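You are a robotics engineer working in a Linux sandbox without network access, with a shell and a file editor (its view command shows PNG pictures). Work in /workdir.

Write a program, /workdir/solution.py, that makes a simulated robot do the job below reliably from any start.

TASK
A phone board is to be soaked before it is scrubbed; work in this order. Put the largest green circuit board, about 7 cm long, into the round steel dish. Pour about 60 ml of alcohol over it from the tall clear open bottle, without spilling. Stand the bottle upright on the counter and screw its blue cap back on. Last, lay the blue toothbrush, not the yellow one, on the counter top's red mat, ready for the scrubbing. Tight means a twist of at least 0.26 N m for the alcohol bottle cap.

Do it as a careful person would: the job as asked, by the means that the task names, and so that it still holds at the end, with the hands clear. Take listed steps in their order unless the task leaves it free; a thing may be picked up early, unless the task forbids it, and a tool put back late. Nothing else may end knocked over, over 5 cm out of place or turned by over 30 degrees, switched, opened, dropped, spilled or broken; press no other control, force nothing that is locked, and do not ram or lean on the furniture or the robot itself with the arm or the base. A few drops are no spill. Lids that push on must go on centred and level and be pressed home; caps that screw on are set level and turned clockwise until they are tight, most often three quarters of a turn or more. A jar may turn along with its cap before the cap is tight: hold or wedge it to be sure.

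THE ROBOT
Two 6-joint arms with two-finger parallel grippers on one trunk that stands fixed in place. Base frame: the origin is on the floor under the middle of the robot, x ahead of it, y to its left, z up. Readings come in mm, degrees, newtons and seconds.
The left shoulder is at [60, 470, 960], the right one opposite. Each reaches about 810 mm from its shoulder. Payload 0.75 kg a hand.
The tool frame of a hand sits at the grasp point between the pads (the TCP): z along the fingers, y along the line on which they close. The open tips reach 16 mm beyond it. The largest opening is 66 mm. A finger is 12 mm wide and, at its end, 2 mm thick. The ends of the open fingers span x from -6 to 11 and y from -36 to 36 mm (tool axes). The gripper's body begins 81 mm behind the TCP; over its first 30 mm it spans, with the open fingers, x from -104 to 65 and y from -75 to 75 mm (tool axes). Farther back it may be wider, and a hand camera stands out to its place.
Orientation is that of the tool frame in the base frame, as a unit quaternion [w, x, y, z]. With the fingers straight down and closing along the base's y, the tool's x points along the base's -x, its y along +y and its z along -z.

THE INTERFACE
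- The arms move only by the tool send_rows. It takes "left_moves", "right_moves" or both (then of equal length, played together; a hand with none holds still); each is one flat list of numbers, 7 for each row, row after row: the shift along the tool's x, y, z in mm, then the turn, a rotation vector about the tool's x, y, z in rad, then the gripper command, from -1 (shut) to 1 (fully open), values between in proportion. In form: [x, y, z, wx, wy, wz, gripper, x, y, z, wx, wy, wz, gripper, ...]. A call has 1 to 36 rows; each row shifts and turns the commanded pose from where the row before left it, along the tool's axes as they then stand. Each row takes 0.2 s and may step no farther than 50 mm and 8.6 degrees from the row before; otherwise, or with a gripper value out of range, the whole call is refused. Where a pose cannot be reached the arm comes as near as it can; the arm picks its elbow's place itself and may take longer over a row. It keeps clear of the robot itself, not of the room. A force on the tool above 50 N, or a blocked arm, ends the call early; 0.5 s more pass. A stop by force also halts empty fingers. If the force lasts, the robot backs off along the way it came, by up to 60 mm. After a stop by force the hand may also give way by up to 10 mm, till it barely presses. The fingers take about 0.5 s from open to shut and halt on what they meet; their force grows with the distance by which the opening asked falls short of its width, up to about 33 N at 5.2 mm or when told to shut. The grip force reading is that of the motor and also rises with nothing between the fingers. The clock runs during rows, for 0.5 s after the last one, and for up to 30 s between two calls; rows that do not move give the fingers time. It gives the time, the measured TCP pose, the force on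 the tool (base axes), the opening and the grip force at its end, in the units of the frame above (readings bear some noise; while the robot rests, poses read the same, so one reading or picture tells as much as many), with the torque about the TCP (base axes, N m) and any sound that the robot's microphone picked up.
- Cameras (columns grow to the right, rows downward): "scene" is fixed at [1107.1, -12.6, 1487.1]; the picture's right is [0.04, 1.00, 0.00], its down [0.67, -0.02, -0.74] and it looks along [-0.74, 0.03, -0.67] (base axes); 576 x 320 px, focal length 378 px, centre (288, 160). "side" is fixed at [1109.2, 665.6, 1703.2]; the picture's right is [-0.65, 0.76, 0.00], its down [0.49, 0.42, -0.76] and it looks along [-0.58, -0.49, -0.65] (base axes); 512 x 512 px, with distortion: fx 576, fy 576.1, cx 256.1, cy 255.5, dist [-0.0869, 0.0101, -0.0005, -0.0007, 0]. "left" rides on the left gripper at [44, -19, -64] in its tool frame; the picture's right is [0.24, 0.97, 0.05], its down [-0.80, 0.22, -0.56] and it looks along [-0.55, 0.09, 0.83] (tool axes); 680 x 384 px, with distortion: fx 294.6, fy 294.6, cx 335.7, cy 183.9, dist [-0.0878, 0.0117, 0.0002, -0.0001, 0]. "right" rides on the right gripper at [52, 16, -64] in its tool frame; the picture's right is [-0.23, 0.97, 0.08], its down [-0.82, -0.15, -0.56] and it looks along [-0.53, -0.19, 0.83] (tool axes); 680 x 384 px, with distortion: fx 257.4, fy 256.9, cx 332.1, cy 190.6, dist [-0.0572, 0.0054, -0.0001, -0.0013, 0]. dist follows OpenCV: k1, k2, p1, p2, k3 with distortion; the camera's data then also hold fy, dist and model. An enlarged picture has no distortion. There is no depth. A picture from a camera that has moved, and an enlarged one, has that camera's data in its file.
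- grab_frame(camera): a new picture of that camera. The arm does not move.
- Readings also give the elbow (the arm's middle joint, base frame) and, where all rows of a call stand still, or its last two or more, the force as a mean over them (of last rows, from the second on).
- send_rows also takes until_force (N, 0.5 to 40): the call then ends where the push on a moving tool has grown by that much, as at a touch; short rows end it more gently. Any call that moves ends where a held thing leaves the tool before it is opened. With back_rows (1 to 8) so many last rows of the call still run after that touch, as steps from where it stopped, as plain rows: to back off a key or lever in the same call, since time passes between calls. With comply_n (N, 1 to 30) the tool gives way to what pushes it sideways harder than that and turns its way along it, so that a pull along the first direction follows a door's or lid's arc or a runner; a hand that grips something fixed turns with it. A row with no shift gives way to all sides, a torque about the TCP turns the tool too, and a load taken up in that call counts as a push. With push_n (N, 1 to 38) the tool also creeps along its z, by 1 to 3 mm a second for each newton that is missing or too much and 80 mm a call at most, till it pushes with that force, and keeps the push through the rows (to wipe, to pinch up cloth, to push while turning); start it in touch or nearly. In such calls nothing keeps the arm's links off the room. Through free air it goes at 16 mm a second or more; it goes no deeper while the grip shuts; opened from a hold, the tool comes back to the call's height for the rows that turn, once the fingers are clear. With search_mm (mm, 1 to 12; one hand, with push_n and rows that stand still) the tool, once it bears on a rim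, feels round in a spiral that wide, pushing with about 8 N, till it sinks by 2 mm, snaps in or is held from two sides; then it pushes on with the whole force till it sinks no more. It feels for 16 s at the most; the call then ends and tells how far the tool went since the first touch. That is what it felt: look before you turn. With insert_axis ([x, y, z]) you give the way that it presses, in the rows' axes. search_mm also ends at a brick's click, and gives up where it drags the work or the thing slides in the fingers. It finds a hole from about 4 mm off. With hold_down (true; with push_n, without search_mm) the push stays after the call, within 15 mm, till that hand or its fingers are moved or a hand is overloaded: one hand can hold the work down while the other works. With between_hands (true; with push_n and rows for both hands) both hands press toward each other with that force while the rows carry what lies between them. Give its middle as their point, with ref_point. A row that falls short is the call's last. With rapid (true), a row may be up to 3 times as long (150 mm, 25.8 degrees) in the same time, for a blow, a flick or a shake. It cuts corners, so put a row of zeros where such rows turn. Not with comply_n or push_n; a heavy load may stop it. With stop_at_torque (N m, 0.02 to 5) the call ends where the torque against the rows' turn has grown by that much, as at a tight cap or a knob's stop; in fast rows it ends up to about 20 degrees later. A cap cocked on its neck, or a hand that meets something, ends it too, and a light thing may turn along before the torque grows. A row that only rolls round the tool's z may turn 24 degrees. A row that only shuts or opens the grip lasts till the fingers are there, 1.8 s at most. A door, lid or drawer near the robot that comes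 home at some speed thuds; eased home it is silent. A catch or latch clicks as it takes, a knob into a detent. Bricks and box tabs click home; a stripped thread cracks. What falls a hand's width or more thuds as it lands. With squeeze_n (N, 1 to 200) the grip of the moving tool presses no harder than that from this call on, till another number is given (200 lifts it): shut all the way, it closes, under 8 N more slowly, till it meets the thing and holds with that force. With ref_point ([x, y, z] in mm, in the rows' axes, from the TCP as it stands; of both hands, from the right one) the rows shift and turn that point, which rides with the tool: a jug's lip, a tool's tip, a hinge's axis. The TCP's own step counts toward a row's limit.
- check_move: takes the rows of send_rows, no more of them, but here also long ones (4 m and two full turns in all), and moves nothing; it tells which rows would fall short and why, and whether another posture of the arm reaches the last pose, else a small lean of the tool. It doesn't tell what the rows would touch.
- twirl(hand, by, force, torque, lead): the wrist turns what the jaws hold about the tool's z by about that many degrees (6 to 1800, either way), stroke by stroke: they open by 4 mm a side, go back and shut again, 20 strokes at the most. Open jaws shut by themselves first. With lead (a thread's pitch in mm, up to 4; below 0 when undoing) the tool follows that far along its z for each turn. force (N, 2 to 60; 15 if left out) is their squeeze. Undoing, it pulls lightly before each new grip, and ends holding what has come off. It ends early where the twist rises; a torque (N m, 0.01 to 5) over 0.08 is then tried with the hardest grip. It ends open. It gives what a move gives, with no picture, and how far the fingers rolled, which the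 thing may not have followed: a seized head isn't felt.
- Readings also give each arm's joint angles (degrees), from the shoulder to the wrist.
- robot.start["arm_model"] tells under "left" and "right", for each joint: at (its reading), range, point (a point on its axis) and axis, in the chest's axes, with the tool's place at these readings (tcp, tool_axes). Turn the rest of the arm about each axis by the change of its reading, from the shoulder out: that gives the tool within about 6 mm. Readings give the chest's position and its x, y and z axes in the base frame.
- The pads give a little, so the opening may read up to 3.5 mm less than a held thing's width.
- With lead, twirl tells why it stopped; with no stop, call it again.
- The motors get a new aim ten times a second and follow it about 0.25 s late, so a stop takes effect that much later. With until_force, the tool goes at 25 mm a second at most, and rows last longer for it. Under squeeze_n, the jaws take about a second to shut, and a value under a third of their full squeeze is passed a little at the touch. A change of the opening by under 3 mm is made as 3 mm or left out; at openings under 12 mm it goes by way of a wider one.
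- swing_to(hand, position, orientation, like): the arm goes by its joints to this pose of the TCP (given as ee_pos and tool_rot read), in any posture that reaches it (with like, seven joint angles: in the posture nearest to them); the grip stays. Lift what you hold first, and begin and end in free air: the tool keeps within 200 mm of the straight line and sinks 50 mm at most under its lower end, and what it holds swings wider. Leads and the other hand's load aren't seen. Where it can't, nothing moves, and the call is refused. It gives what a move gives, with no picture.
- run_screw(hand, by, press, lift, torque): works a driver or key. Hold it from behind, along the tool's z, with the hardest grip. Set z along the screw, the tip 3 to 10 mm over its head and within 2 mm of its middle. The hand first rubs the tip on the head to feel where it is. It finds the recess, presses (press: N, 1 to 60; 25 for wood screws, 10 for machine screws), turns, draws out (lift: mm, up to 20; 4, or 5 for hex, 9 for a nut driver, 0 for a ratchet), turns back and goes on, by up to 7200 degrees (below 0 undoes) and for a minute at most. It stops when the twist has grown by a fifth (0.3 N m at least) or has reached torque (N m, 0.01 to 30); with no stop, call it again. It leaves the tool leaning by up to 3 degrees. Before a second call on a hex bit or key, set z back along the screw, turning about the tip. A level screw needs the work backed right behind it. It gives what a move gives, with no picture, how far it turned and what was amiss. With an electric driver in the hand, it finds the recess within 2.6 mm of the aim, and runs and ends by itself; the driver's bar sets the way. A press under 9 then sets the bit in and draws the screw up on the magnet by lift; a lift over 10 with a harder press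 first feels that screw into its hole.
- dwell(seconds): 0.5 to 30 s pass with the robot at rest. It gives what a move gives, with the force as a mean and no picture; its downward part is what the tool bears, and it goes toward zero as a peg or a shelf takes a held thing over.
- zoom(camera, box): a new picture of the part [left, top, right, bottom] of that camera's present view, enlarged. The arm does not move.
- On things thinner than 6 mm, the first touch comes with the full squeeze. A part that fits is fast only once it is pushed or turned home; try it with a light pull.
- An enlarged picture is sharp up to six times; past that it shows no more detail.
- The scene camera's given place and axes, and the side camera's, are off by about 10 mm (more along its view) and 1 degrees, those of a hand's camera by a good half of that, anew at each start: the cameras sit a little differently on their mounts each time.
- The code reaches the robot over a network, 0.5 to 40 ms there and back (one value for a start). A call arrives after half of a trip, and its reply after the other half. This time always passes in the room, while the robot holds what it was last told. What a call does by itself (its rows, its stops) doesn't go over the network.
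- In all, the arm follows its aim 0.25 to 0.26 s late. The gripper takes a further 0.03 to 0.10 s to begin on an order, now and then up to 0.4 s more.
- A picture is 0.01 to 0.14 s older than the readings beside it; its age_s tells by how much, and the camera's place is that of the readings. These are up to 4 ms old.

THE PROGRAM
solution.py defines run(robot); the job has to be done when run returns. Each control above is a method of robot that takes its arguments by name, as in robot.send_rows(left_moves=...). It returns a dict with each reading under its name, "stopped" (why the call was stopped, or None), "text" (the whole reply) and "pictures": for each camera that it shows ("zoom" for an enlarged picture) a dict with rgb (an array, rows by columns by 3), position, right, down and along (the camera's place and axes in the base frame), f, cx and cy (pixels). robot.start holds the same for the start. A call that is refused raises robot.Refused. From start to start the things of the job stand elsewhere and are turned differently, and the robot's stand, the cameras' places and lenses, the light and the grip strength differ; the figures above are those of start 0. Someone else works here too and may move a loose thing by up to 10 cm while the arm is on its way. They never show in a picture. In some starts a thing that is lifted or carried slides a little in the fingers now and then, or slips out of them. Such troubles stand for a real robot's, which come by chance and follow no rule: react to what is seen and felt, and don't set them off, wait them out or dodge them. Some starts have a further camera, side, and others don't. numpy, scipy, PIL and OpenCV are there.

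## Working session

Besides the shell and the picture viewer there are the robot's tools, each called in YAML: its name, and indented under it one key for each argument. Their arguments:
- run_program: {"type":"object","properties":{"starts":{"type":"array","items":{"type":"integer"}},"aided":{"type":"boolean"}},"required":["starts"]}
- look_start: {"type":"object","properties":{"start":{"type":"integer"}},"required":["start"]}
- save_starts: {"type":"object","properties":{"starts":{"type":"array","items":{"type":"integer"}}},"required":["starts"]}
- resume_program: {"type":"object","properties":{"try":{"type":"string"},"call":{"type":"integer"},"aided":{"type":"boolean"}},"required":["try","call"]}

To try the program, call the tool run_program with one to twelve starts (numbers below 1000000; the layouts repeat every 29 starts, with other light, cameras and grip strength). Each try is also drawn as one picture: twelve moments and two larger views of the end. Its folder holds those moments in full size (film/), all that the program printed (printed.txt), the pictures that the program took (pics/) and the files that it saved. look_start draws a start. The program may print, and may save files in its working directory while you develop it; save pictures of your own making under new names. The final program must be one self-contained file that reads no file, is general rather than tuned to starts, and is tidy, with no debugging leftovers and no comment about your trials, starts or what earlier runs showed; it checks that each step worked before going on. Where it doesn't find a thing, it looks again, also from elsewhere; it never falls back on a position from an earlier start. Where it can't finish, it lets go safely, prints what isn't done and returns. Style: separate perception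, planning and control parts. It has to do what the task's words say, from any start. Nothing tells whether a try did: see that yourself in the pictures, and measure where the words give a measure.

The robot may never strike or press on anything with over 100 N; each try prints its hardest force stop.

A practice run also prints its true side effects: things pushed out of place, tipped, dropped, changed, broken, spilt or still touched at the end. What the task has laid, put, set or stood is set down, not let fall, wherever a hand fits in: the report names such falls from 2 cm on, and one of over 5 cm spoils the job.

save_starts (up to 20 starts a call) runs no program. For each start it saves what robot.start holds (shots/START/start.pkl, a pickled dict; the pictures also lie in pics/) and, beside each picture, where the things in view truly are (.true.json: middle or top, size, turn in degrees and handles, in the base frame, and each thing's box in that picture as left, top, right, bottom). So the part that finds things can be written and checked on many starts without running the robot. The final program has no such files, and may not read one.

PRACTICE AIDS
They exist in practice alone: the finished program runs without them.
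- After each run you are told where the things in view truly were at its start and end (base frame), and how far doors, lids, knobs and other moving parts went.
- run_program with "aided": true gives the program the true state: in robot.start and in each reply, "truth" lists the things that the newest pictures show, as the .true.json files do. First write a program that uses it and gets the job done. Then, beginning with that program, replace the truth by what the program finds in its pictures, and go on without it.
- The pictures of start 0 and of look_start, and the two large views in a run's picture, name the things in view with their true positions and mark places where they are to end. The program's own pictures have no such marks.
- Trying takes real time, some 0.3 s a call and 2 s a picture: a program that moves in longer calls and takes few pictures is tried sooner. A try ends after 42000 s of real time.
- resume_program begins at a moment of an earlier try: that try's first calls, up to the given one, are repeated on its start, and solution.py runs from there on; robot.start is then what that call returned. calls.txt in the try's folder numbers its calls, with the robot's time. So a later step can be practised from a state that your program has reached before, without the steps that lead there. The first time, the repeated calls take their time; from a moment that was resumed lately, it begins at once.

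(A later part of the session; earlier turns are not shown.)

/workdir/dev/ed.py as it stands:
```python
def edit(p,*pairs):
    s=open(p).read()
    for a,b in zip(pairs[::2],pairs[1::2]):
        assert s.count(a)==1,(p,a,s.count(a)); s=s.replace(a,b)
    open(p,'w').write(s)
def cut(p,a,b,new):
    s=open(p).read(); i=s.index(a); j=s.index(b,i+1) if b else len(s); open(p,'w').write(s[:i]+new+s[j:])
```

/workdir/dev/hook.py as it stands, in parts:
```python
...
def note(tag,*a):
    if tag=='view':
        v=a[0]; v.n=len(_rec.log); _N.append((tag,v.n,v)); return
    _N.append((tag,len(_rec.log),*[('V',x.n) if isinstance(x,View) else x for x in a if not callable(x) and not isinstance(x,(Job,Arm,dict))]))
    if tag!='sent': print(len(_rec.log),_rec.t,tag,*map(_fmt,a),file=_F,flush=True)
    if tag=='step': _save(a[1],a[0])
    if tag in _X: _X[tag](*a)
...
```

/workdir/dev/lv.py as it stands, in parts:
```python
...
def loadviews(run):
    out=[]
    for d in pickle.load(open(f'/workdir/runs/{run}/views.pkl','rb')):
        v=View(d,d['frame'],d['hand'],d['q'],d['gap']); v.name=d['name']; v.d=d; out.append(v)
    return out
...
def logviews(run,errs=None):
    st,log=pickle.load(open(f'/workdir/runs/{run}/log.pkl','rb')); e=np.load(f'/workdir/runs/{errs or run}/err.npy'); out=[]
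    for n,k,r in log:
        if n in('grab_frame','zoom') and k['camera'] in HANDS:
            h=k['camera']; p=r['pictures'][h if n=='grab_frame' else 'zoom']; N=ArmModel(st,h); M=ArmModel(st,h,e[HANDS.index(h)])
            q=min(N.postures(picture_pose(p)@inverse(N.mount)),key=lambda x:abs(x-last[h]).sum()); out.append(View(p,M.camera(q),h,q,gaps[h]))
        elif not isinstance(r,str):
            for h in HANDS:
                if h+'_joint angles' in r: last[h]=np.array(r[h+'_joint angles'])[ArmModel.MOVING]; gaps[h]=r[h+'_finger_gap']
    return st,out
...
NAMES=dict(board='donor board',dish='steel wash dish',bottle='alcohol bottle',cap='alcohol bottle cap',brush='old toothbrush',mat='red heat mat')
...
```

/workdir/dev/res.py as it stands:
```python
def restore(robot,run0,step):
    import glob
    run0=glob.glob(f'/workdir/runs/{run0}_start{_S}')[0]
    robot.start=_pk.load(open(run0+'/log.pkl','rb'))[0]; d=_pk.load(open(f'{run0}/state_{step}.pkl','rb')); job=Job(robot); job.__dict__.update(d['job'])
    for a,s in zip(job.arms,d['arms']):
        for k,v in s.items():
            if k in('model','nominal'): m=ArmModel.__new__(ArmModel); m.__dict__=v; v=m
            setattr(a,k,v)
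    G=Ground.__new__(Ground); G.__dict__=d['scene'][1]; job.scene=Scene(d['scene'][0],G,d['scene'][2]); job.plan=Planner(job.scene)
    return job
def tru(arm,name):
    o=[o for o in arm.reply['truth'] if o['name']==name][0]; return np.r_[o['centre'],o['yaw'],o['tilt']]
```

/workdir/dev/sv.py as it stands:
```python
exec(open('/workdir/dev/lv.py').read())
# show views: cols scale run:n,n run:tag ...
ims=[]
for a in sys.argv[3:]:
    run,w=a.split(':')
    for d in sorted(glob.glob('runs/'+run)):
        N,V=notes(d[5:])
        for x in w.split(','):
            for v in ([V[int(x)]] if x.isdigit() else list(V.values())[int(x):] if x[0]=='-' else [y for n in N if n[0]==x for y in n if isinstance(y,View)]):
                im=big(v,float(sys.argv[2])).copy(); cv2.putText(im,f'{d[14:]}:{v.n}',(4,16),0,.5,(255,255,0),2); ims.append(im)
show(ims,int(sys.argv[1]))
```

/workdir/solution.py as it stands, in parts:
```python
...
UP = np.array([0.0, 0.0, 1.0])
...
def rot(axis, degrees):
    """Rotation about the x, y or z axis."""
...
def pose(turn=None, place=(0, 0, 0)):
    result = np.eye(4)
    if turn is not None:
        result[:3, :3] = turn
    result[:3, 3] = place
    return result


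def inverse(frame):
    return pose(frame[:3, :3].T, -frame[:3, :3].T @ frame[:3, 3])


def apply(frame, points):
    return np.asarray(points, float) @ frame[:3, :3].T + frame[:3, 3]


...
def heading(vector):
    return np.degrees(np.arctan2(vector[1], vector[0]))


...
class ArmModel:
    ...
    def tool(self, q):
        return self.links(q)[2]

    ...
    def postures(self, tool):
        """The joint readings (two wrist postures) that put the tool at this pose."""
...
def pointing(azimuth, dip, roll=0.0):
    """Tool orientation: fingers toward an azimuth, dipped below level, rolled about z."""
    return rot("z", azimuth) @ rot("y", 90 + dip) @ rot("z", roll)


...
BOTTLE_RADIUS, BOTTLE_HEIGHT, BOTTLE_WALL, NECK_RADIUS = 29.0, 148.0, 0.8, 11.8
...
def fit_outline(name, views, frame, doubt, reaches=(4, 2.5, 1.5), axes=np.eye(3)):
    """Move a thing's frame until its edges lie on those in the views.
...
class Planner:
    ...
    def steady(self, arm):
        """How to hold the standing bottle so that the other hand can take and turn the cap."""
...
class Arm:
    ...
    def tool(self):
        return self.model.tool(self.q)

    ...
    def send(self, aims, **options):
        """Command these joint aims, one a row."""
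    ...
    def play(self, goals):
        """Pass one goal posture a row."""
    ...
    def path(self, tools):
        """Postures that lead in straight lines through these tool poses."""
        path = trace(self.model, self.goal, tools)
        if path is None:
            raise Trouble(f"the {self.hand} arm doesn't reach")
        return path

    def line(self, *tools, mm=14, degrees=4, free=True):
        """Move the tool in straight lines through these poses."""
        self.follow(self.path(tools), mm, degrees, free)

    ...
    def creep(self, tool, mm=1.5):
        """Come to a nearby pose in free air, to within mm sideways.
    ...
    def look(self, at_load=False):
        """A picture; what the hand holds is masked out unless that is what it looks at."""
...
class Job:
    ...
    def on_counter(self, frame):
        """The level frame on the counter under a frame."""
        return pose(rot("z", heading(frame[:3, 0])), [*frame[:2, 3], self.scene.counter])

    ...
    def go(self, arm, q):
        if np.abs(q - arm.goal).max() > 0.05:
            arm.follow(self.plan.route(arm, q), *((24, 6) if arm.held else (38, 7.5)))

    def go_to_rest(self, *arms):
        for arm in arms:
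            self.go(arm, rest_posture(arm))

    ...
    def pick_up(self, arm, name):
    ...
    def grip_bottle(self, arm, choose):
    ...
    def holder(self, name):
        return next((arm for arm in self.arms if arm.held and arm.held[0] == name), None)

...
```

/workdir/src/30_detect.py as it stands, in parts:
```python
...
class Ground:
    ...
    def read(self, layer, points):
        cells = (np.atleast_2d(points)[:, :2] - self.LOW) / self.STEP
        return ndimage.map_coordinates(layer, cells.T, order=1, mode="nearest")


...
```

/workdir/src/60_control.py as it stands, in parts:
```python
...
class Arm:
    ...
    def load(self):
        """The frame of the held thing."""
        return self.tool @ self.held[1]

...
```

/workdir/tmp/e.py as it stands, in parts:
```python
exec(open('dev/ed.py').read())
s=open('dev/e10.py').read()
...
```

```bash
cd /workdir && for s in 6 10; do echo == $s; sed -n '/step screw_cap_on/,$p' runs/025_start$s/notes.txt | cut -c1-130 | head -52; done
```

```text
== 6
126 232.3 step screw_cap_on 
130 242.4 confirm bottle inf 0.92 [-2.  -2.  -0.2] 0.00
132 244.0 confirm bottle inf 0.89 [ 0.1  0.6 -0.2] 0.00
135 248.7 creep [0.9] [ 0.8 -0.1  0.7] 0.23
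136 250.7 hold bottle 53.00 [71.7 -1.   8.1]
139 254.8 confirm cap inf 1.00 [0.4 1.  0. ] 0.00
142 258.2 confirm cap inf 1.00 [-0.2  0.1  0. ] 0.00
145 262.9 creep [0.6] [-0.1  0.6  0.2] 0.17
146 265.5 hold cap 28.50 [ 0.5 -0.9 17.5]
150 275.8 fingers cap 1.00 [-1.1 -1.   0.6] [-0.1 -3.8 -0. ]
151 275.8 neck 0.88 [-0.5 -1.3  0. ]
154 280.6 creep [0.9] [ 0.3 -0.4  1.5] 0.32
155 280.6 neck 0.67 [-0.1  0.1  0. ]
158 285.3 creep [0.5] [-0.1  0.1 -1. ] 0.18
159 287.3 roll 0 -160.10 [408.3 -57.  950. ] 28.20 -0.01 None
159 287.3 seated 147.11 [0.1 0.5]
160 302.5 roll 0 -160.60 [407.6 -58.2 940.5] 28.00 0.04 stopped in row 3 (right hand): it sank and bears again, or is held from tw
160 302.5 seated 137.67 [-0.5 -0.5]
161 310.6 roll 320.60 159.80 [409.2 -57.  940.6] 28.00 0.03 None
162 313.0 roll 0 159.90 [409.4 -57.1 940.6] 43.00 0.02 None
163 316.8 roll -180 -19.80 [407.7 -58.2 934.3] 43.00 -0.02 None
164 318.7 roll 0 -19.90 [408.  -58.4 934.3] 28.00 0.00 None
165 323.1 roll 179.90 159.40 [409.1 -56.8 932.4] 28.00 0.03 None
166 325.0 roll 0 159.40 [409.2 -56.9 932.4] 43.00 0.03 None
167 328.8 roll -180 -19.70 [408.  -57.7 924.5] 43.00 -0.05 None
168 330.7 roll 0 -19.90 [408.1 -57.8 924.5] 27.20 -0.10 None
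169 331.6 roll 179.90 -17.50 [408.2 -56.9 926. ] 26.50 -0.26 stopped in row 2 (right hand): the torque grew by the amount asked; t
170 332.6 roll 1 -18.40 [408.2 -57.  926. ] 26.20 0.01 None
171 333.5 roll 1 -17.90 [408.2 -57.  926. ] 26.20 0.12 None
172 334.5 roll 1 -17.00 [407.2 -57.6 926.2] 26.20 0.11 None
173 335.4 roll 1 -15.90 [407.2 -57.6 926.2] 26.20 0.12 None
174 336.4 roll 1 -14.90 [407.2 -57.7 926.2] 26.20 0.10 None
175 337.3 roll 1 -13.90 [407.3 -57.7 926.2] 26.20 0.12 None
176 338.3 roll 1 -13.00 [407.3 -57.7 926.2] 26.20 0.10 None
177 339.2 roll 1 -12.00 [407.3 -57.7 926.2] 26.20 0.12 None
178 340.2 roll 1 -10.80 [407.3 -57.7 926.2] 26.20 0.14 None
179 341.1 roll 1 -9.70 [407.3 -57.7 926.2] 26.20 0.12 None
180 342.1 roll 1 -8.60 [407.3 -57.7 926.2] 26.20 0.14 None
181 343.0 roll 1 -7.80 [407.3 -57.7 926.2] 26.20 0.18 None
182 344.0 roll 1 -6.50 [407.4 -57.8 926.2] 26.20 0.11 None
183 344.9 roll 1 -5.70 [407.4 -57.8 926.2] 26.20 0.08 None
184 346.1 roll 165.70 8.90 [409.7 -55.8 925.8] 26.20 -0.12 stopped in row 3 (right hand): the torque grew by the amount asked; the
185 347.1 roll 1 8.30 [408.7 -56.7 925.9] 26.20 0.04 None
186 348.0 roll 1 9.40 [408.8 -56.6 925.9] 26.20 0.08 None
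187 349.0 roll 1 10.30 [408.8 -56.6 925.9] 26.20 0.06 None
188 349.9 roll 1 11.20 [408.8 -56.6 925.9] 26.20 0.11 None
189 350.9 roll 1 12.20 [408.8 -56.6 925.9] 26.20 0.13 None
190 351.8 roll 1 13.30 [408.9 -56.6 925.9] 26.20 0.11 None
191 352.7 roll 1 14.20 [408.9 -56.7 925.9] 26.20 0.13 None
192 353.7 roll 1 15.00 [408.9 -56.7 925.9] 26.20 0.12 None
193 354.6 roll 1 15.90 [408.9 -56.7 925.9] 26.20 0.17 None
194 355.6 roll 1 17.10 [409.  -56.7 925.9] 26.20 0.20 None
== 10
144 272.8 step screw_cap_on 
147 278.2 confirm bottle inf 0.89 [-0.2 -2.1  1.9] 0.00
149 279.8 confirm bottle inf 0.73 [-0.8 -2.2  0.8] 0.00
152 284.4 creep [0.8] [-0.6 -0.4  0.4] 0.27
153 286.4 hold bottle 52.20 [71.6 -0.3  7.5]
156 290.7 confirm cap inf 1.00 [ 0.  -0.8  0. ] 0.00
159 294.0 confirm cap inf 1.00 [-0.1  0.1  0. ] 0.00
162 298.7 creep [0.9] [ 0.3 -0.7 -0.8] 0.24
163 301.0 hold cap 28.70 [-0.5  0.2 17. ]
167 311.5 fingers cap 0.95 [-0.2 -1.   0.4] [ 0.  -3.6  0. ]
168 311.5 neck 0.83 [0.9 2.9 0. ]
171 316.2 creep [2.3] [-0.  -0.6 -4.5] 0.38
172 316.2 neck 0.62 [-0.2 -0.2  0. ]
177 323.9 creep [2.5, 0.3] [-0.  -0.3  0.3] 0.19
178 325.9 roll 0 -159.50 [385.7 -23.1 946.3] 28.40 0.00 None
178 325.9 seated 148.54 [0.9 2.1]
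179 342.8 roll 0 -159.10 [387.6 -20.3 944.7] 28.40 0.03 None
179 342.8 seated 146.98 [4.  5.7]
179 342.8 TROUBLE the cap doesn't go onto the neck
185 350.1 fingers cap 1.00 [-0.7  0.4 -1.1] [  0.  -11.1   0. ]
186 350.1 neck 0.83 [0.8 2.8 0. ]
189 354.8 creep [1.1] [-0.4  0.2  1.9] 0.20
190 354.8 neck 0.62 [-0.1 -0.1  0. ]
193 359.4 creep [0.9] [0.6 0.1 1.3] 0.35
194 361.4 roll 0 -159.30 [386.9 -23.5 944.6] 28.40 0.03 None
194 361.4 seated 147.96 [1.8 1.1]
195 378.3 roll 0 -158.70 [386.2 -23.2 944.4] 28.40 0.01 None
195 378.3 seated 147.81 [1.7 2.1]
195 378.3 TROUBLE the cap doesn't go onto the neck
201 385.6 fingers cap 0.97 [-0.3 -0.1 -0.1] [ 0.  -0.5  0. ]
202 385.6 neck 0.79 [0.9 2.7 0. ]
205 390.3 creep [0.9] [ 0.5 -0.6  0.6] 0.26
206 390.3 neck 0.62 [0.3 0.3 0. ]
209 394.9 creep [1.4] [-0.8  1.1  0.3] 0.20
210 396.9 roll 0 -159.10 [386.4 -21.7 944.9] 28.40 -0.02 None
210 396.9 seated 148.39 [0.4 2.1]
211 411.1 roll 0 -158.00 [389.5 -16.9 938.6] 28.60 -0.05 stopped in row 3 (right hand): it sank and bears again, or is held from t
211 411.1 seated 142.05 [4.3 7.4]
212 413.2 roll 318.00 -100.20 [391.8 -15.5 937.8] 28.40 -0.04 stopped in row 7 (right hand): the torque grew by the amount asked; 
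213 414.1 roll 1 -99.40 [391.8 -15.5 937.8] 28.40 0.05 None
214 415.0 roll 1 -98.60 [391.9 -15.4 937.8] 28.40 0.05 None
215 416.0 roll 1 -97.90 [391.8 -15.5 937.9] 28.40 0.11 None
216 416.9 roll 1 -96.90 [392.  -15.5 937.9] 28.40 0.14 None
217 417.8 roll 1 -95.90 [392.1 -15.4 937.9] 28.40 0.13 None
218 418.7 roll 1 -95.20 [392.3 -15.4 938. ] 28.40 0.17 None
219 419.7 roll 1 -94.50 [392.4 -15.4 938.1] 28.40 0.15 None
220 420.6 roll 1 -93.30 [392.1 -15.8 938.2] 28.40 0.20 None
221 421.5 roll 1 -92.40 [392.2 -15.7 938.3] 28.40 0.24 None
222 422.4 roll 1 -91.40 [392.1 -15.8 938.4] 28.40 0.14 None
223 423.4 roll 1 -90.30 [392.2 -15.8 938.6] 28.40 0.16 None
224 424.3 roll 1 -89.40 [392.2 -15.8 938.7] 28.40 0.13 None
225 425.2 roll 1 -88.10 [391.8 -16.2 938.8] 28.40 0.12 None
```

```bash
cd /workdir && for s in 7 9 13 25; do echo == $s; sed -n '/step screw_cap_on/,/step lay/p' runs/025_start$s/notes.txt | grep -E "hold|fingers|neck|seated|roll [1-9][0-9]|confirm cap|creep" | cut -c1-110; done; grep -h -E "POURED|TROUBLE.*left the" runs/025_start*/notes.txt | cut -c1-100
```

```text
== 7
175 326.9 creep [0.6] [-0.5  0.3 -0.2] 0.32
176 328.9 hold bottle 52.10 [70.2  0.7  8.7]
179 333.1 confirm cap inf 1.00 [ 0.  -0.6  0. ] 0.00
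182 336.2 confirm cap inf 1.00 [0.1 0.1 0. ] 0.00
185 340.8 creep [0.5] [0.3 0.1 0.7] 0.32
186 343.4 hold cap 28.10 [ 0.1  0.1 18.5]
190 354.2 fingers cap 1.00 [ 0.1 -0.3  0.6] [ 0.1 -0.3  0. ]
191 354.2 neck 0.83 [-0.7  1.3  0. ]
194 358.9 creep [1.5] [ 0.3 -1.  -2.3] 0.32
195 358.9 neck 0.67 [-0.1 -0.   0. ]
198 363.5 creep [1.3] [0.9 1.  0.5] 0.34
199 365.4 seated 148.34 [-0.1  1.2]
200 374.3 seated 138.97 [-2.2 -3.3]
201 380.8 roll 320.50 110.40 [320.  -62.  933.5] 27.80 -0.08 stopped in row 29 (right hand): the torque grew b
208 387.3 confirm cap inf 1.00 [-2.2 -0.5  0. ] 0.00
== 9
167 313.2 creep [0.8] [ 0.8  0.3 -0.2] 0.28
168 315.1 hold bottle 52.60 [70.2 -0.9  8.8]
171 319.2 confirm cap inf 1.00 [-0.6  0.6  0. ] 0.00
174 322.5 confirm cap inf 1.00 [-0.1  0.3  0. ] 0.00
181 333.2 creep [1.1, 0.9, 0.5] [-0.4 -0.1 -0.5] 0.38
182 335.5 hold cap 28.30 [-1.6  0.7 16.5]
186 346.6 fingers cap 0.97 [ 0.1 -0.2  2.4] [ 0.1  2.1 -0. ]
187 346.6 neck 0.79 [-1.1  0.6  0. ]
190 351.2 creep [1.2] [ 0.6 -0.8  1.4] 0.29
191 351.2 neck 0.75 [-0.1  0.2  0. ]
194 355.8 creep [0.8] [-0.7  0.2 -0.9] 0.51
195 357.7 seated 148.21 [0.2 1. ]
196 362.5 seated 138.89 [1.8 1.1]
197 368.9 roll 318.10 114.60 [ 422.7 -106.9  938.9] 27.90 -0.05 stopped in row 30 (right hand): the torque gre
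211 381.8 confirm cap inf 1.00 [1.8 5.5 0. ] 0.00
== 13
143 261.4 creep [0.4] [ 0.4 -0.1 -0.2] 0.36
144 263.6 hold bottle 49.60 [70.2 -0.9  7.8]
147 267.9 confirm cap inf 0.98 [-0.3  0.6  0. ] 0.00
150 271.3 confirm cap inf 0.96 [-0.1 -0.3  0. ] 0.00
153 275.9 creep [0.7] [0.6 0.3 0.5] 0.20
154 278.2 hold cap 28.60 [ 0.9  0.4 17.8]
158 290.7 fingers cap 1.00 [-0.7 -0.4  0.4] [ 0.1 -1.6  0. ]
159 290.7 neck 0.83 [-1.8 -0.4  0. ]
162 295.4 creep [0.7] [ 0.4 -0.2  1. ] 0.24
163 295.4 neck 0.75 [-0.5 -0.1  0. ]
166 299.9 creep [1.1] [-0.9 -0.3 -1. ] 0.27
167 301.9 seated 147.42 [-0.2  1. ]
168 306.5 seated 137.81 [1.7 1.4]
169 312.9 roll 319.70 113.70 [338.7 -55.6 938. ] 28.60 -0.08 stopped in row 30 (right hand): the torque grew b
183 325.8 confirm cap inf 0.98 [-1.8  3.1  0. ] 0.00
== 25
142 262.3 creep [0.1] [-0.  -0.   0.3] 0.33
143 264.4 hold bottle 51.50 [71.2  0.2  8.7]
146 268.5 confirm cap inf 1.00 [-0.  -0.4  0. ] 0.00
149 271.7 confirm cap inf 1.00 [0.1 0.  0. ] 0.00
152 276.4 creep [0.8] [-0.7  0.3 -0.6] 0.13
153 278.8 hold cap 28.50 [ 0.1 -0.6 18.2]
157 290.1 fingers cap 1.00 [ 0.7 -0.3 -0.2] [-0.1  0.3  0. ]
158 290.1 neck 0.88 [-0.7  0.7  0. ]
161 294.8 creep [0.8] [ 0.5 -0.5  0.5] 0.38
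162 294.8 neck 0.71 [-0.2  0.4  0. ]
165 299.5 creep [0.3] [-0.3 -0.1 -0.2] 0.19
166 301.4 seated 139.12 [0.7 0.3]
167 307.9 roll 322.40 110.40 [363.6 -83.6 921.4] 28.20 -0.03 stopped in row 30 (right hand): the torque grew b
182 322.1 confirm cap inf 1.00 [-1.  1.  0.] 0.00
117 221.7 POURED 157.39 101.54 None 89.14 8.00 [] 
93 169.8 TROUBLE the left arm stopped: stopped in row 3 (left hand): the held thing left the tool; t
119 205.4 TROUBLE the left arm stopped: stopped in row 4 (left hand): the held thing left the tool; 
145 240.5 TROUBLE the left arm stopped: stopped in row 4 (left hand): the held thing left the tool; 
142 255.6 TROUBLE the left arm stopped: stopped in row 4 (left hand): the held thing left the tool; 
173 303.4 TROUBLE the left arm stopped: stopped in row 4 (left hand): the held thing left the tool; 
110 204.7 POURED 155.42 95.14 103.69 89.82 8.00 [] 
122 225.4 POURED 103.69 95.58 95.32 90.10 16.50 [] 
109 204.7 POURED 136.20 76.74 82.51 91.85 8.00 [] 
121 225.9 POURED 82.51 74.93 77.09 92.12 14.00 [] 
76 146.2 TROUBLE the left arm stopped: stopped in row 5 (left hand): the held thing left the tool; t
114 210.1 POURED 156.40 96.14 91.87 89.72 8.00 [] 
112 207.0 TROUBLE the left arm stopped: stopped in row 7 (left hand): the held thing left the tool; 
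154 290.4 POURED 142.61 82.43 86.45 91.21 8.00 [] 
68 134.4 TROUBLE the left arm stopped: stopped in row 3 (left hand): the held thing left the tool; t
129 230.0 TROUBLE the left arm stopped: stopped in row 3 (left hand): the held thing left the tool; 
161 280.3 TROUBLE the left arm stopped: stopped in row 3 (left hand): the held thing left the tool; 
194 333.2 TROUBLE the left arm stopped: stopped in row 3 (left hand): the held thing left the tool; 
146 272.5 POURED 127.83 67.27 65.76 92.98 8.00 [] 
```

```bash
cd /workdir && export OMP_NUM_THREADS=1 && cat > dev/tc.py <<'EOF'
exec(open('/workdir/dev/lv.py').read())
# cap and bottle truth: run a b
for a in sys.argv[1:]:
    run,w=a.split(':'); st,log=pickle.load(open(glob.glob(f'runs/{run}')[0]+'/log.pkl','rb')); print(run)
    for i in eval('np.r_['+w.replace('-',':')+']'):
        n,k,r=log[i-1]; T={o['name']:o for o in r.get('truth') or []}
        print(' ',i,r.get('t'),*[(k,T[NAMES[k]]['centre'],T[NAMES[k]]['yaw'],T[NAMES[k]]['tilt']) for k in('bottle','cap') if NAMES[k] in T],r.get('right_ft_force'),r.get('left_finger_gap'),(r.get('stopped') or '')[30:200],[l for l in r['text'].split('\n') if 'ound' in l or 'heard' in l])
EOF
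python dev/tc.py 025_start6:145,146,147,158-166 025_start10:162,163,164,177-180,194,195,210,211 025_start7:108-115,198-201 025_start9:194-197 025_start13:166-169 025_start25:165,166; python dev/sv.py 3 0.9 025_start6:150,155 025_start10:167,172,185 025_start25:162
```

```text
025_start6
  145 262.9 ('bottle', [407.0, -57.0, 860.0], -178.0, 0) ('cap', [392.0, -169.0, 794.0], 91.0, 0) [3.4, 4.9, 4.8] 53.0  []
  146 265.5 ('bottle', [406.0, -57.0, 860.0], -178.0, 0) ('cap', [391.0, -168.0, 794.0], 91.0, 0) [10.3, 7.8, 7.6] 53.0  []
  147 267.2 ('bottle', [407.0, -58.0, 860.0], -178.0, 0) ('cap', [392.0, -168.0, 818.0], 91.0, 0) [-1.6, -1.3, -9.0] 53.0  []
  158 285.3 ('bottle', [406.0, -58.0, 860.0], -178.0, 0) ('cap', [408.0, -57.0, 947.0], -104.0, 1) [3.2, 2.5, 5.8] 53.0  []
  159 287.3 ('bottle', [406.0, -58.0, 860.0], -178.0, 0) ('cap', [408.0, -57.0, 942.0], -104.0, 1) [-3.2, -5.3, 5.8] 53.0  []
  160 302.5 ('bottle', [407.0, -57.0, 860.0], -177.0, 0) ('cap', [407.0, -57.0, 933.0], -101.0, 8) [2.4, 1.3, 2.3] 52.8  it sank and bears again, or is held from two sides; the commanded pose is now the measured one []
  161 310.6 ('bottle', [407.0, -57.0, 860.0], -177.0, 1) ('cap', [408.0, -56.0, 933.0], -61.0, 6) [1.9, 3.3, 10.1] 52.8  []
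  162 313.0 ('bottle', [407.0, -57.0, 860.0], -177.0, 1) ('cap', [408.0, -56.0, 933.0], -61.0, 1) [0.9, 2.3, 0.6] 52.8  []
  163 316.8 ('bottle', [407.0, -57.0, 860.0], -177.0, 1) ('cap', [408.0, -56.0, 933.0], -61.0, 1) [-6.7, -8.3, 0.0] 52.8  []
  164 318.7 ('bottle', [407.0, -57.0, 860.0], -177.0, 0) ('cap', [408.0, -56.0, 933.0], -61.0, 0) [-13.4, -14.6, -0.4] 52.8  []
  165 323.1 ('bottle', [407.0, -57.0, 861.0], -177.0, 2) ('cap', [407.0, -59.0, 931.0], 119.0, 2) [-1.8, -2.7, 6.7] 52.8  []
025_start10
  162 298.7 ('bottle', [385.0, -22.0, 859.0], 65.0, 0) ('cap', [369.0, -146.0, 793.0], 136.0, 0) [-0.5, 0.6, 5.1] 52.2  []
  163 301.0 ('bottle', [385.0, -22.0, 859.0], 65.0, 0) ('cap', [369.0, -146.0, 793.0], 136.0, 0) [3.3, 5.9, 7.2] 52.2  []
  164 302.8 ('bottle', [385.0, -22.0, 859.0], 65.0, 0) ('cap', [369.0, -147.0, 819.0], 136.0, 0) [-3.1, -2.8, -9.0] 52.2  []
  177 323.9 ('bottle', [385.0, -22.0, 859.0], 65.0, 0) ('cap', [385.0, -22.0, 946.0], -55.0, 1) [3.2, 2.4, -5.6] 52.2  []
  178 325.9 ('bottle', [385.0, -22.0, 859.0], 65.0, 0) ('cap', [386.0, -20.0, 941.0], -54.0, 2) [18.7, 23.2, 12.7] 52.2  []
  179 342.8 ('bottle', [386.0, -22.0, 859.0], 66.0, 0) ('cap', [389.0, -17.0, 941.0], -53.0, 2) [4.5, 2.7, 20.1] 52.2  []
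  194 361.4 ('bottle', [385.0, -22.0, 859.0], 66.0, 0) ('cap', [388.0, -20.0, 940.0], -53.0, 7) [17.4, 23.7, 13.2] 52.2  []
  195 378.3 ('bottle', [385.0, -22.0, 859.0], 66.0, 0) ('cap', [387.0, -20.0, 940.0], -54.0, 4) [-6.3, -12.7, 16.0] 52.0  []
  210 396.9 ('bottle', [385.0, -22.0, 859.0], 66.0, 0) ('cap', [387.0, -19.0, 940.0], -53.0, 8) [12.3, 14.4, 14.5] 52.0  []
  211 411.1 ('bottle', [388.0, -18.0, 860.0], 67.0, 4) ('cap', [391.0, -13.0, 934.0], -52.0, 14) [-5.8, -8.1, -0.9] 52.0  it sank and bears again, or is held from two sides; the commanded pose is now the measured one []
025_start7
  108 200.1 ('bottle', [405.0, -7.0, 852.0], 142.0, 0) ('cap', [362.0, -162.0, 786.0], 151.0, 0) [11.3, 3.4, 7.6] 65.9  []
  109 201.6 ('bottle', [405.0, -7.0, 852.0], 142.0, 0) ('cap', [362.0, -162.0, 786.0], 151.0, 0) [12.7, 5.2, 8.3] 65.9  []
  110 203.5 ('bottle', [406.0, -7.0, 853.0], 142.0, 0) ('cap', [362.0, -162.0, 786.0], 151.0, 0) [10.6, 4.3, 7.1] 53.7  []
  111 None ('bottle', [406.0, -7.0, 853.0], 142.0, 0) ('cap', [362.0, -162.0, 786.0], 151.0, 0) None None  []
  112 207.0 ('bottle', [406.0, -44.0, 852.0], 140.0, 0) ('cap', [362.0, -162.0, 786.0], 151.0, 0) [-1.2, -2.1, -1.6] 0.0 the held thing left the tool; the commanded pose is now the measured one []
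  113 208.5 ('bottle', [406.0, -44.0, 852.0], 140.0, 0) ('cap', [362.0, -162.0, 786.0], 151.0, 0) [-1.9, -1.8, -2.4] 0.0  []
  114 210.6 ('bottle', [406.0, -44.0, 852.0], 140.0, 0) ('cap', [362.0, -162.0, 786.0], 151.0, 0) [-10.6, -4.8, -11.8] 0.0  []
  198 363.5 ('bottle', [318.0, -60.0, 853.0], 140.0, 0) ('cap', [319.0, -59.0, 940.0], -66.0, 0) [2.8, 4.0, 7.7] 52.1  []
  199 365.4 ('bottle', [318.0, -60.0, 852.0], 141.0, 0) ('cap', [318.0, -58.0, 935.0], -66.0, 1) [-1.8, -4.7, 6.9] 52.1  []
  200 374.3 ('bottle', [316.0, -62.0, 853.0], 140.0, 1) ('cap', [316.0, -63.0, 925.0], -66.0, 1) [5.8, 7.3, 6.0] 52.1  it sank and bears again, or is held from two sides; the commanded pose is now the measured one []
025_start9
  194 355.8 ('bottle', [428.0, -113.0, 855.0], -131.0, 0) ('cap', [427.0, -112.0, 941.0], -104.0, 0) [-3.3, -3.3, 2.2] 52.5  []
  195 357.7 ('bottle', [428.0, -112.0, 855.0], -130.0, 0) ('cap', [428.0, -112.0, 937.0], -104.0, 1) [-2.1, -2.6, 6.5] 52.5  []
  196 362.5 ('bottle', [429.0, -112.0, 855.0], -131.0, 0) ('cap', [429.0, -112.0, 928.0], -104.0, 0) [14.6, 14.0, 8.6] 52.3  it sank and bears again, or is held from two sides; the commanded pose is now the measured one []
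025_start13
  166 299.9 ('bottle', [338.0, -57.0, 860.0], 146.0, 0) ('cap', [336.0, -58.0, 947.0], -56.0, 0) [-2.6, -4.4, 3.2] 49.6  []
  167 301.9 ('bottle', [338.0, -57.0, 860.0], 146.0, 0) ('cap', [337.0, -57.0, 942.0], -57.0, 0) [1.5, 1.1, 9.2] 49.6  []
  168 306.5 ('bottle', [339.0, -56.0, 860.0], 146.0, 0) ('cap', [339.0, -56.0, 933.0], -57.0, 0) [9.2, 13.5, 9.1] 49.3  it sank and bears again, or is held from two sides; the commanded pose is now the measured one []
025_start25
  165 299.5 ('bottle', [369.0, -84.0, 844.0], -80.0, 0) ('cap', [368.0, -84.0, 930.0], -127.0, 1) [3.1, 3.6, 5.8] 51.5  []
  166 301.4 ('bottle', [369.0, -84.0, 844.0], -80.0, 1) ('cap', [368.0, -84.0, 917.0], -127.0, 1) [7.4, 6.8, 16.7] 51.5  []
```

View /workdir/tmp/m.png

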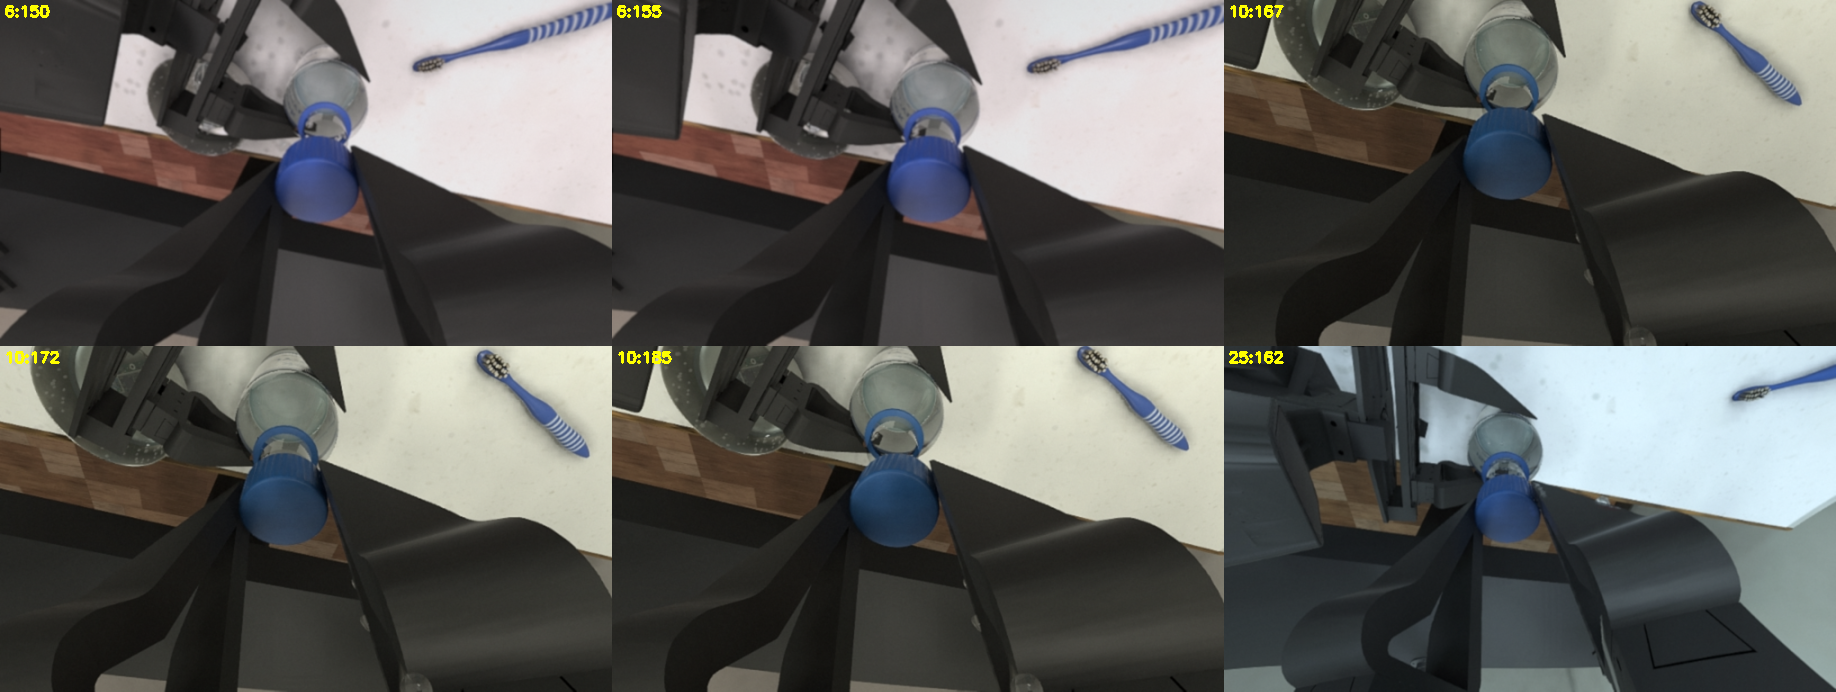

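```bash
cd /workdir && sed -n '/step pour/,/step stand/p' runs/025_start7/notes.txt | cut -c1-120 | head -16; python - <<'EOF'
import pickle
st,log=pickle.load(open('runs/025_start7/log.pkl','rb'))
for i in (109,111): n,k,r=log[i]; print(r['t'],r['left_ee_pos'],len(k['left_moves'])//7, r['left_finger_force'])
EOF
cat > dev/e11.py <<'EOF'
def _run(robot):
    job=restore(robot,'025','screw_cap_on'); holder,arm=job.left,job.right
    job.go_to_rest(arm); job.grip_bottle(holder, lambda: job.plan.steady(holder)); bottle=job.scene.things['bottle']=job.on_counter(holder.load)
    job.pick_up(arm,'cap'); outward=heading(bottle[:3,3]-arm.model.shoulder)
    def over(h,d=(0,0)):
        turn=pointing(outward,90,-160); return pose(turn,apply(bottle,(BOTTLE_HEIGHT+h)*UP)-turn@arm.held[1][:3,3]+rot('z',outward)@[*d,0])
    job.go(arm,arm.model.postures(over(26))[0])
    f,s=fit_outline('cap',[arm.look(at_load=True)],arm.load,[3,2,3,0,0,0],(6,3,1.5),arm.tool[:3,:3]); note('cap',s,(inverse(arm.tool)@f-arm.held[1])[:3,3]); arm.held='cap',inverse(arm.tool)@f
    for h in (14,3):
        bottle,s=fit_outline('neck',[arm.look()],bottle,[3,3,0,0,0,0],(6,3,1.5)); arm.creep(over(h),0.3*h)
    job.scene.things['bottle']=bottle; note('step','seat',job)
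    rel=lambda:np.round(rot('z',-outward)@((arm.load-bottle)[:3,3]-148*UP),1)
    def tr(): return tru(arm,'alcohol bottle cap')[[0,1,2,4]]-tru(arm,'alcohol bottle')[[0,1,2,4]]
    for d in [(0,0),(1,0),(-1,0),(0,1),(0,-1),(.7,.7),(-.7,.7),(.7,-.7),(-.7,-.7)]:
        arm.line(over(7,d)); arm.creep(over(2,d),0.6); a=rel(); arm.line(over(-1,d),mm=1.5,free=False); b=rel(); arm.line(over(-4,d),mm=3,free=False)
        v=arm.look(); f,s=fit_outline('neck',[v],bottle,[3,3,0,0,0,0],(6,3,1.5))
        note('TEST peck',d,a,b,rel(),arm.reply['right_ft_force'][2],tr(),rot('z',-outward)@(f-bottle)[:3,3])
    for d in [(1.5,0),(-1.5,0),(0,1.5),(0,-1.5)]:
        arm.line(over(7,d)); arm.creep(over(2,d),0.6); arm.line(over(-2,d),mm=1.5,free=False); a=rel(); out=[]
        s=np.sqrt(np.arange(1,37)/36); P=np.c_[np.cos(s*6*np.pi),np.sin(s*6*np.pi)]*2.6*s[:,None]+d
        for part in np.split(P,4):
            arm.play([arm.path([over(-2.5,p)])[-1] for p in part]); out.append(f'{part[-1]}{rel()}')
        arm.line(over(-4.5,(0,0)),mm=1.5,free=False)
        note('TEST spiral',d,a,*out,rel(),tr())
EOF
cat src/*.py dev/hook.py dev/res.py dev/e11.py > solution.py
```

```text
100 184.7 step pour_alcohol 
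104 195.4 confirm bottle inf 0.91 [ 1.6 -2.7  2.6] 0.00
106 196.9 confirm bottle inf 0.78 [-0.2  0.2 -0. ] 0.00
109 201.6 creep [0.7] [-0.1  0.7  0.3] 0.21
110 203.5 hold bottle 53.70 [59.1  0.1 20.6]
111 203.5 fingers bottle 0.84 [ 0.5  0.5 -0.7] [-0.   0.6  0. ]
112 207.0 TROUBLE the left arm stopped: stopped in row 7 (left hand): the held thing left the tool; the commanded pose i
125 230.7 locate bottle 2 0.87 0.77 [409.8 -43.5 778.3] 0.00
130 243.2 confirm bottle inf 0.95 [ 1.  -2.   2.5] 0.00
132 244.7 confirm bottle inf 0.83 [-0.3  0.3  0.1] 0.00
135 249.5 creep [0.5] [0.3 0.3 0.3] 0.18
136 251.4 hold bottle 52.90 [59.4  0.2 19.7]
137 251.4 fingers bottle 0.86 [ 0.8  0.5 -1. ] [-0.   0.7  0. ]
140 260.7 fingers bottle 0.85 [-0.1  0.3 -0.1] [ 0.  -0.2 -0. ]
142 266.8 level V142 [374.8 264.8 792.6]
142 266.8 wall 0.94 86.00 142.61 1.08 0.90 
203.5 [407.6, -13.7, 844.4] 5 21.4
207.0 [404.8, 3.2, 907.0] 35 12.1
```

resume_program:
  try: "025_start10"
  call: 144
  aided: true

```text
start 10: the program ran to its end; ended at 605 s after 216 calls; force stops 0; side effects: alcohol bottle is still touched; alcohol bottle/cap is still touched; picture: runs/029_start10/film.png
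truly, at the start (base frame, mm): donor board middle [366.0, 285.0, 787.0], turned 117.0 degrees; steel wash dish middle [340.0, 104.0, 806.0], turned 68.0 degrees; alcohol bottle middle [502.0, -96.0, 859.0], turned 49.0 degrees; repair counter top [638.0, 172.0, 785.0], turned 93.0 degrees; old toothbrush middle [445.0, -249.0, 792.0], turned -100.0 degrees; red heat mat top [600.0, -74.0, 787.0], turned 93.0 degrees; alcohol bottle cap middle [369.0, -146.0, 793.0], turned 136.0 degrees; black glue tube middle [560.0, 120.0, 792.0], turned -87.0 degrees; black glue cap middle [557.0, 165.0, 798.0], turned -87.0 degrees; clear glue tube middle [595.0, 122.0, 792.0], turned -87.0 degrees; clear glue cap middle [592.0, 167.0, 798.0], turned -87.0 degrees; cross screwdriver middle [641.0, 78.0, 840.0], turned 93.0 degrees; hex screwdriver middle [637.0, 150.0, 840.0], turned 93.0 degrees; star screwdriver middle [642.0, 104.0, 840.0], turned 93.0 degrees; tripoint screwdriver middle [641.0, 126.0, 840.0], turned 93.0 degrees; dispenser dish middle [639.0, -301.0, 883.0], slid to -0.0 (shut 0.0, open 5.0)
truly, at the end (base frame, mm): donor board middle [341.0, 103.0, 791.0], turned 118.0 degrees; steel wash dish middle [343.0, 103.0, 806.0], turned 67.0 degrees; alcohol bottle middle [386.0, -21.0, 859.0], turned 65.0 degrees; old toothbrush middle [445.0, -249.0, 792.0], turned -100.0 degrees; red heat mat top [600.0, -74.0, 787.0], turned 93.0 degrees; alcohol bottle cap middle [386.0, -22.0, 937.0], turned -43.0 degrees; black glue tube middle [560.0, 120.0, 792.0], turned -87.0 degrees; black glue cap middle [557.0, 165.0, 798.0], turned -87.0 degrees; clear glue tube middle [595.0, 122.0, 792.0], turned -87.0 degrees; cross screwdriver middle [641.0, 78.0,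 840.0], turned 93.0 degrees; toothbrush middle [662.0, -71.0, 794.0], turned 94.0 degrees; clear glue cap middle [592.0, 167.0, 798.0], turned -87.0 degrees; star screwdriver middle [642.0, 104.0, 840.0], turned 93.0 degrees; screwdriver block middle [640.0, 114.0, 806.0], turned 93.0 degrees; tripoint screwdriver middle [641.0, 126.0, 840.0], turned 93.0 degrees; hex screwdriver middle [637.0, 150.0, 840.0], turned 93.0 degrees
truly, parts that move: dispenser dish slides from 0 (shut) to 5 (open) mm: -0 at the start, -0 to -0 on the way, -0 at the end; earpiece drawer slides from 0 (shut) to 90 (open) mm: -0 at the start, -0 to -0 on the way, -0 at the end; motor drawer slides from 0 (shut) to 90 (open) mm: 0 at the start, 0 to 0 on the way, 0 at the end; shield drawer slides from 0 (shut) to 90 (open) mm: 0 at the start, 0 to 0 on the way, 0 at the end; ringer drawer slides from 0 (shut) to 90 (open) mm: -0 at the start, -0 to -0 on the way, -0 at the end; sim tray drawer slides from 0 (shut) to 90 (open) mm: 0 at the start, 0 to 0 on the way, 0 at the end
```

```bash
cd /workdir; grep -E "TEST|Error|line|step| cap " runs/029_start10/notes.txt | cut -c1-250
```

```text
12 290.8 confirm cap inf 1.00 [ 0.1 -1.   0. ] 0.00
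15 294.1 confirm cap inf 1.00 [0.1 0.  0. ] 0.00
19 301.1 hold cap 28.70 [-0.6  0.4 17.3]
23 311.6 cap 1.00 [ 0.1 -1.   0.4]
39 333.3 step seat 
50 348.2 TEST peck (0, 0) [-0.3  0.1  2.6] [-0.3  0.6  1. ] [ 0.5  1.  -1.9] 5.80 [ 0.  1. 80.  1.] [-0.1  0.6  0. ]
61 363.2 TEST peck (1, 0) [1.2 0.3 2.2] [ 2.5 -1.   1.6] [ 1.8 -0.8  0.2] 7.60 [ 2.  1. 82.  1.] [-0.2  0.3  0. ]
78 387.3 TEST peck (-1, 0) [-0.8 -0.  -0. ] [-1.4 -0.1  0.7] [-1.2  0.3  0.8] 0.80 [-1. -1. 83.  0.] [0.1 0.3 0. ]
93 408.4 TEST peck (0, 1) [-0.   0.9  2.7] [-0.5  1.3 -0.4] [ 0.2  1.  -1.4] 2.50 [-1.  1. 80.  1.] [0.1 0.5 0. ]
104 423.4 TEST peck (0, -1) [-0.  -1.4  1.5] [ 0.4 -1.   0.5] [ 0.4 -1.   0.5] 7.50 [ 1.  0. 83.  1.] [0.1 0.7 0. ]
111 432.3 TEST peck (0.7, 0.7) [1.2 0.9 1.7] [1.1 0.2 1.4] [1.8 0.3 0.1] 6.30 [ 1.  2. 82.  1.] [-0.3  0.2  0. ]
128 456.5 TEST peck (-0.7, 0.7) [-1.5  1.6  1.7] [-1.1  2.1  0.3] [-1.1  2.1  0.3] 0.20 [-2.  0. 82.  0.] [-0.1  0.5  0. ]
135 465.8 TEST peck (0.7, -0.7) [ 1.2 -0.7  1.6] [ 0.7 -0.9  0.7] [ 0.6 -0.8  0.2] 8.10 [ 1.  0. 82.  1.] [-0.   0.5  0. ]
152 490.1 TEST peck (-0.7, -0.7) [ 0.4 -0.2  2.2] [0.  0.1 0.1] [0.  0.1 0. ] 6.90 [ 0.  0. 82.  1.] [0.2 0.5 0. ]
168 519.0 TEST spiral (1.5, 0) [1.3 0.5 0.4] [0.2 0. ][0.9 0.6 0.2] [2.8 1.3][1.8 0.9 1.7] [-0.3 -1.3][ 0.1 -1.   0.2] [ 4.1 -0. ][ 5.  -0.9  0. ] [ 1.6 -0.3  0.3] [ 1.  1. 82.  0.]
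188 553.6 TEST spiral (-1.5, 0) [-2.4  0.5  0.4] [-2.8  0. ][-1.8  1.2 -0.8] [-0.2  1.3][0.6 1.5 0.4] [-3.3 -1.3][-2.2 -1.1  0.1] [ 1.1 -0. ][3.3 0.6 0.2] [ 2.7  1.  -0.1] [ 2.  3. 82.  0.]
200 576.3 TEST spiral (0, 1.5) [0.3 1.8 0. ] [-1.3  1.5][-1.  2. -0.] [1.3 2.8][2.3 2.4 0. ] [-1.8  0.2][-1.5 -0.6  1.5] [2.6 1.5][ 3.6  1.  -0.1] [1.1 0.8 0. ] [ 1.  1. 82.  0.]
216 605.0 TEST spiral (0, -1.5) [ 0.3 -1.4 -0.1] [-1.3 -1.5][-1.7 -1.3 -0.2] [ 1.3 -0.2][1.  0.5 3.6] [-1.8 -2.8][-1.5  0.3 -3.4] [ 2.6 -1.5][ 2.4 -0.7 -2.9] [ 0.5 -0.3 -3.9] [ 0. -1. 78.  1.]
```

```bash
cd /workdir && grep -n " 333" runs/029_start10/calls.txt | head -3; head -2 runs/029_start10/calls.txt; python - <<'EOF'
exec(open('dev/ed.py').read())
edit('dev/res.py',"def restore(robot,run0,step):","def restore(robot,run0,step,first=None):","robot.start=_pk.load(open(run0+'/log.pkl','rb'))[0]","robot.start=_pk.load(open((f'/workdir/runs/{first}_start{_S}' if first else run0)+'/log.pkl','rb'))[0]")
EOF
cat > dev/e12.py <<'EOF'
def _run(robot):
    job=restore(robot,'029','seat','025'); holder,arm=job.left,job.right; bottle=job.scene.things['bottle']; outward=heading(bottle[:3,3]-arm.model.shoulder)
    def over(h,tilt=0,x=0,d=(0,0,0)):
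        level=pointing(0,90,-160); tool=pose(level,-level@arm.held[1][:3,3]-[12,0,0])
        return pose(rot('z',outward),apply(bottle,148*UP))@pose(rot('y',tilt),np.add([12+x,0,h],d))@tool
    rel=lambda:np.round(rot('z',-outward)@((arm.load-bottle)[:3,3]-148*UP),1)
    def tr(): return np.r_[tru(arm,'alcohol bottle cap')[[0,1,2]]-tru(arm,'alcohol bottle')[[0,1,2]],tru(arm,'alcohol bottle cap')[4],tru(arm,'alcohol bottle')[4]]
    arm.send([arm.aim]*2,squeeze_n=200)
    for d in [(0,0,0),(1.5,0,0),(-1.5,0,0),(0,2,0),(0,-1.2,0),(0,0,1.5),(0,0,-1.5),(1,-1,1),(1,1.5,-1),(0,0,0)]:
        arm.line(over(9,0,0,d)); arm.line(over(6,18,3,d)); arm.creep(over(-2.5,18,3,d),2.5); a=rel()
        arm.line(over(-3,18,-3,d),mm=1.5,free=False); b=rel(); tb=tr()
        arm.line(over(-3.5,8,-3,d),over(-5,0,-2,d),mm=1.5,degrees=2,free=False); c=rel(); tc=tr()
        arm.line(over(-7,0,0,d),mm=2,free=False)
        note('TEST',d,a,b,tb,c,tc,rel(),arm.reply['right_ft_force'][2],tr())
EOF
cat src/*.py dev/hook.py dev/res.py dev/e12.py > solution.py
```

```text
183:183 333.3 s send_rows
1 2.0 s swing_to
2 4.0 s swing_to
```

resume_program:
  try: "029_start10"
  call: 183
  aided: true

```text
start 10: the program ran to its end; ended at 336 s after 2 calls; force stops 0; side effects: alcohol bottle is still touched; alcohol bottle/cap is still touched; picture: runs/030_start10/film.png
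truly, at the start (base frame, mm): donor board middle [366.0, 285.0, 787.0], turned 117.0 degrees; steel wash dish middle [340.0, 104.0, 806.0], turned 68.0 degrees; alcohol bottle middle [502.0, -96.0, 859.0], turned 49.0 degrees; repair counter top [638.0, 172.0, 785.0], turned 93.0 degrees; old toothbrush middle [445.0, -249.0, 792.0], turned -100.0 degrees; red heat mat top [600.0, -74.0, 787.0], turned 93.0 degrees; alcohol bottle cap middle [369.0, -146.0, 793.0], turned 136.0 degrees; black glue tube middle [560.0, 120.0, 792.0], turned -87.0 degrees; black glue cap middle [557.0, 165.0, 798.0], turned -87.0 degrees; clear glue tube middle [595.0, 122.0, 792.0], turned -87.0 degrees; clear glue cap middle [592.0, 167.0, 798.0], turned -87.0 degrees; cross screwdriver middle [641.0, 78.0, 840.0], turned 93.0 degrees; hex screwdriver middle [637.0, 150.0, 840.0], turned 93.0 degrees; star screwdriver middle [642.0, 104.0, 840.0], turned 93.0 degrees; tripoint screwdriver middle [641.0, 126.0, 840.0], turned 93.0 degrees; dispenser dish middle [639.0, -301.0, 883.0], slid to -0.0 (shut 0.0, open 5.0)
truly, at the end (base frame, mm): steel wash dish middle [343.0, 103.0, 806.0], turned 67.0 degrees; alcohol bottle middle [385.0, -22.0, 859.0], turned 65.0 degrees; repair counter top [638.0, 172.0, 785.0], turned 93.0 degrees; old toothbrush middle [445.0, -249.0, 792.0], turned -100.0 degrees; red heat mat top [600.0, -74.0, 787.0], turned 93.0 degrees; alcohol bottle cap middle [385.0, -22.0, 946.0], turned -42.0 degrees; black glue tube middle [560.0, 120.0, 792.0], turned -87.0 degrees; black glue cap middle [557.0, 165.0, 798.0], turned -87.0 degrees; clear glue tube middle [595.0, 122.0, 792.0], turned -87.0 degrees; cross screwdriver middle [641.0, 78.0, 840.0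], turned 93.0 degrees; toothbrush middle [662.0, -71.0, 794.0], turned 94.0 degrees; clear glue cap middle [592.0, 167.0, 798.0], turned -87.0 degrees; star screwdriver middle [642.0, 104.0, 840.0], turned 93.0 degrees; screwdriver block middle [640.0, 114.0, 806.0], turned 93.0 degrees; tripoint screwdriver middle [641.0, 126.0, 840.0], turned 93.0 degrees; hex screwdriver middle [637.0, 150.0, 840.0], turned 93.0 degrees
truly, parts that move: dispenser dish slides from 0 (shut) to 5 (open) mm: -0 at the start, -0 to -0 on the way, -0 at the end; earpiece drawer slides from 0 (shut) to 90 (open) mm: -0 at the start, -0 to -0 on the way, -0 at the end; motor drawer slides from 0 (shut) to 90 (open) mm: 0 at the start, 0 to 0 on the way, 0 at the end; ringer drawer slides from 0 (shut) to 90 (open) mm: -0 at the start, -0 to -0 on the way, -0 at the end; shield drawer slides from 0 (shut) to 90 (open) mm: 0 at the start, 0 to 0 on the way, 0 at the end
e 1372, in path
    raise Trouble(f"the {self.hand} arm doesn't reach")
<run_path>.Trouble: the right arm doesn't reach
```

```bash
cd /workdir; grep -E "TEST|Error|line|step| cap " runs/030_start10/notes.txt | cut -c1-250
```

```text
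  File "solution.py", line 1998, in run
  File "solution.py", line 2024, in _run
    arm.line(over(9,0,0,d)); arm.line(over(6,18,3,d)); arm.creep(over(-2.5,18,3,d),2.5); a=rel()
  File "solution.py", line 1377, in line
  File "solution.py", line 1372, in path
```

```bash
cd /workdir && python - <<'EOF'
exec(open('dev/ed.py').read())
edit('dev/e12.py',"outward=heading(bottle[:3,3]-arm.model.shoulder)","outward=heading(bottle[:3,3]-arm.model.shoulder)+180","pointing(0,90,-160)","pointing(180,90,-160)")
EOF
cat src/*.py dev/hook.py dev/res.py dev/e12.py > solution.py
```

```text
(no output)
```

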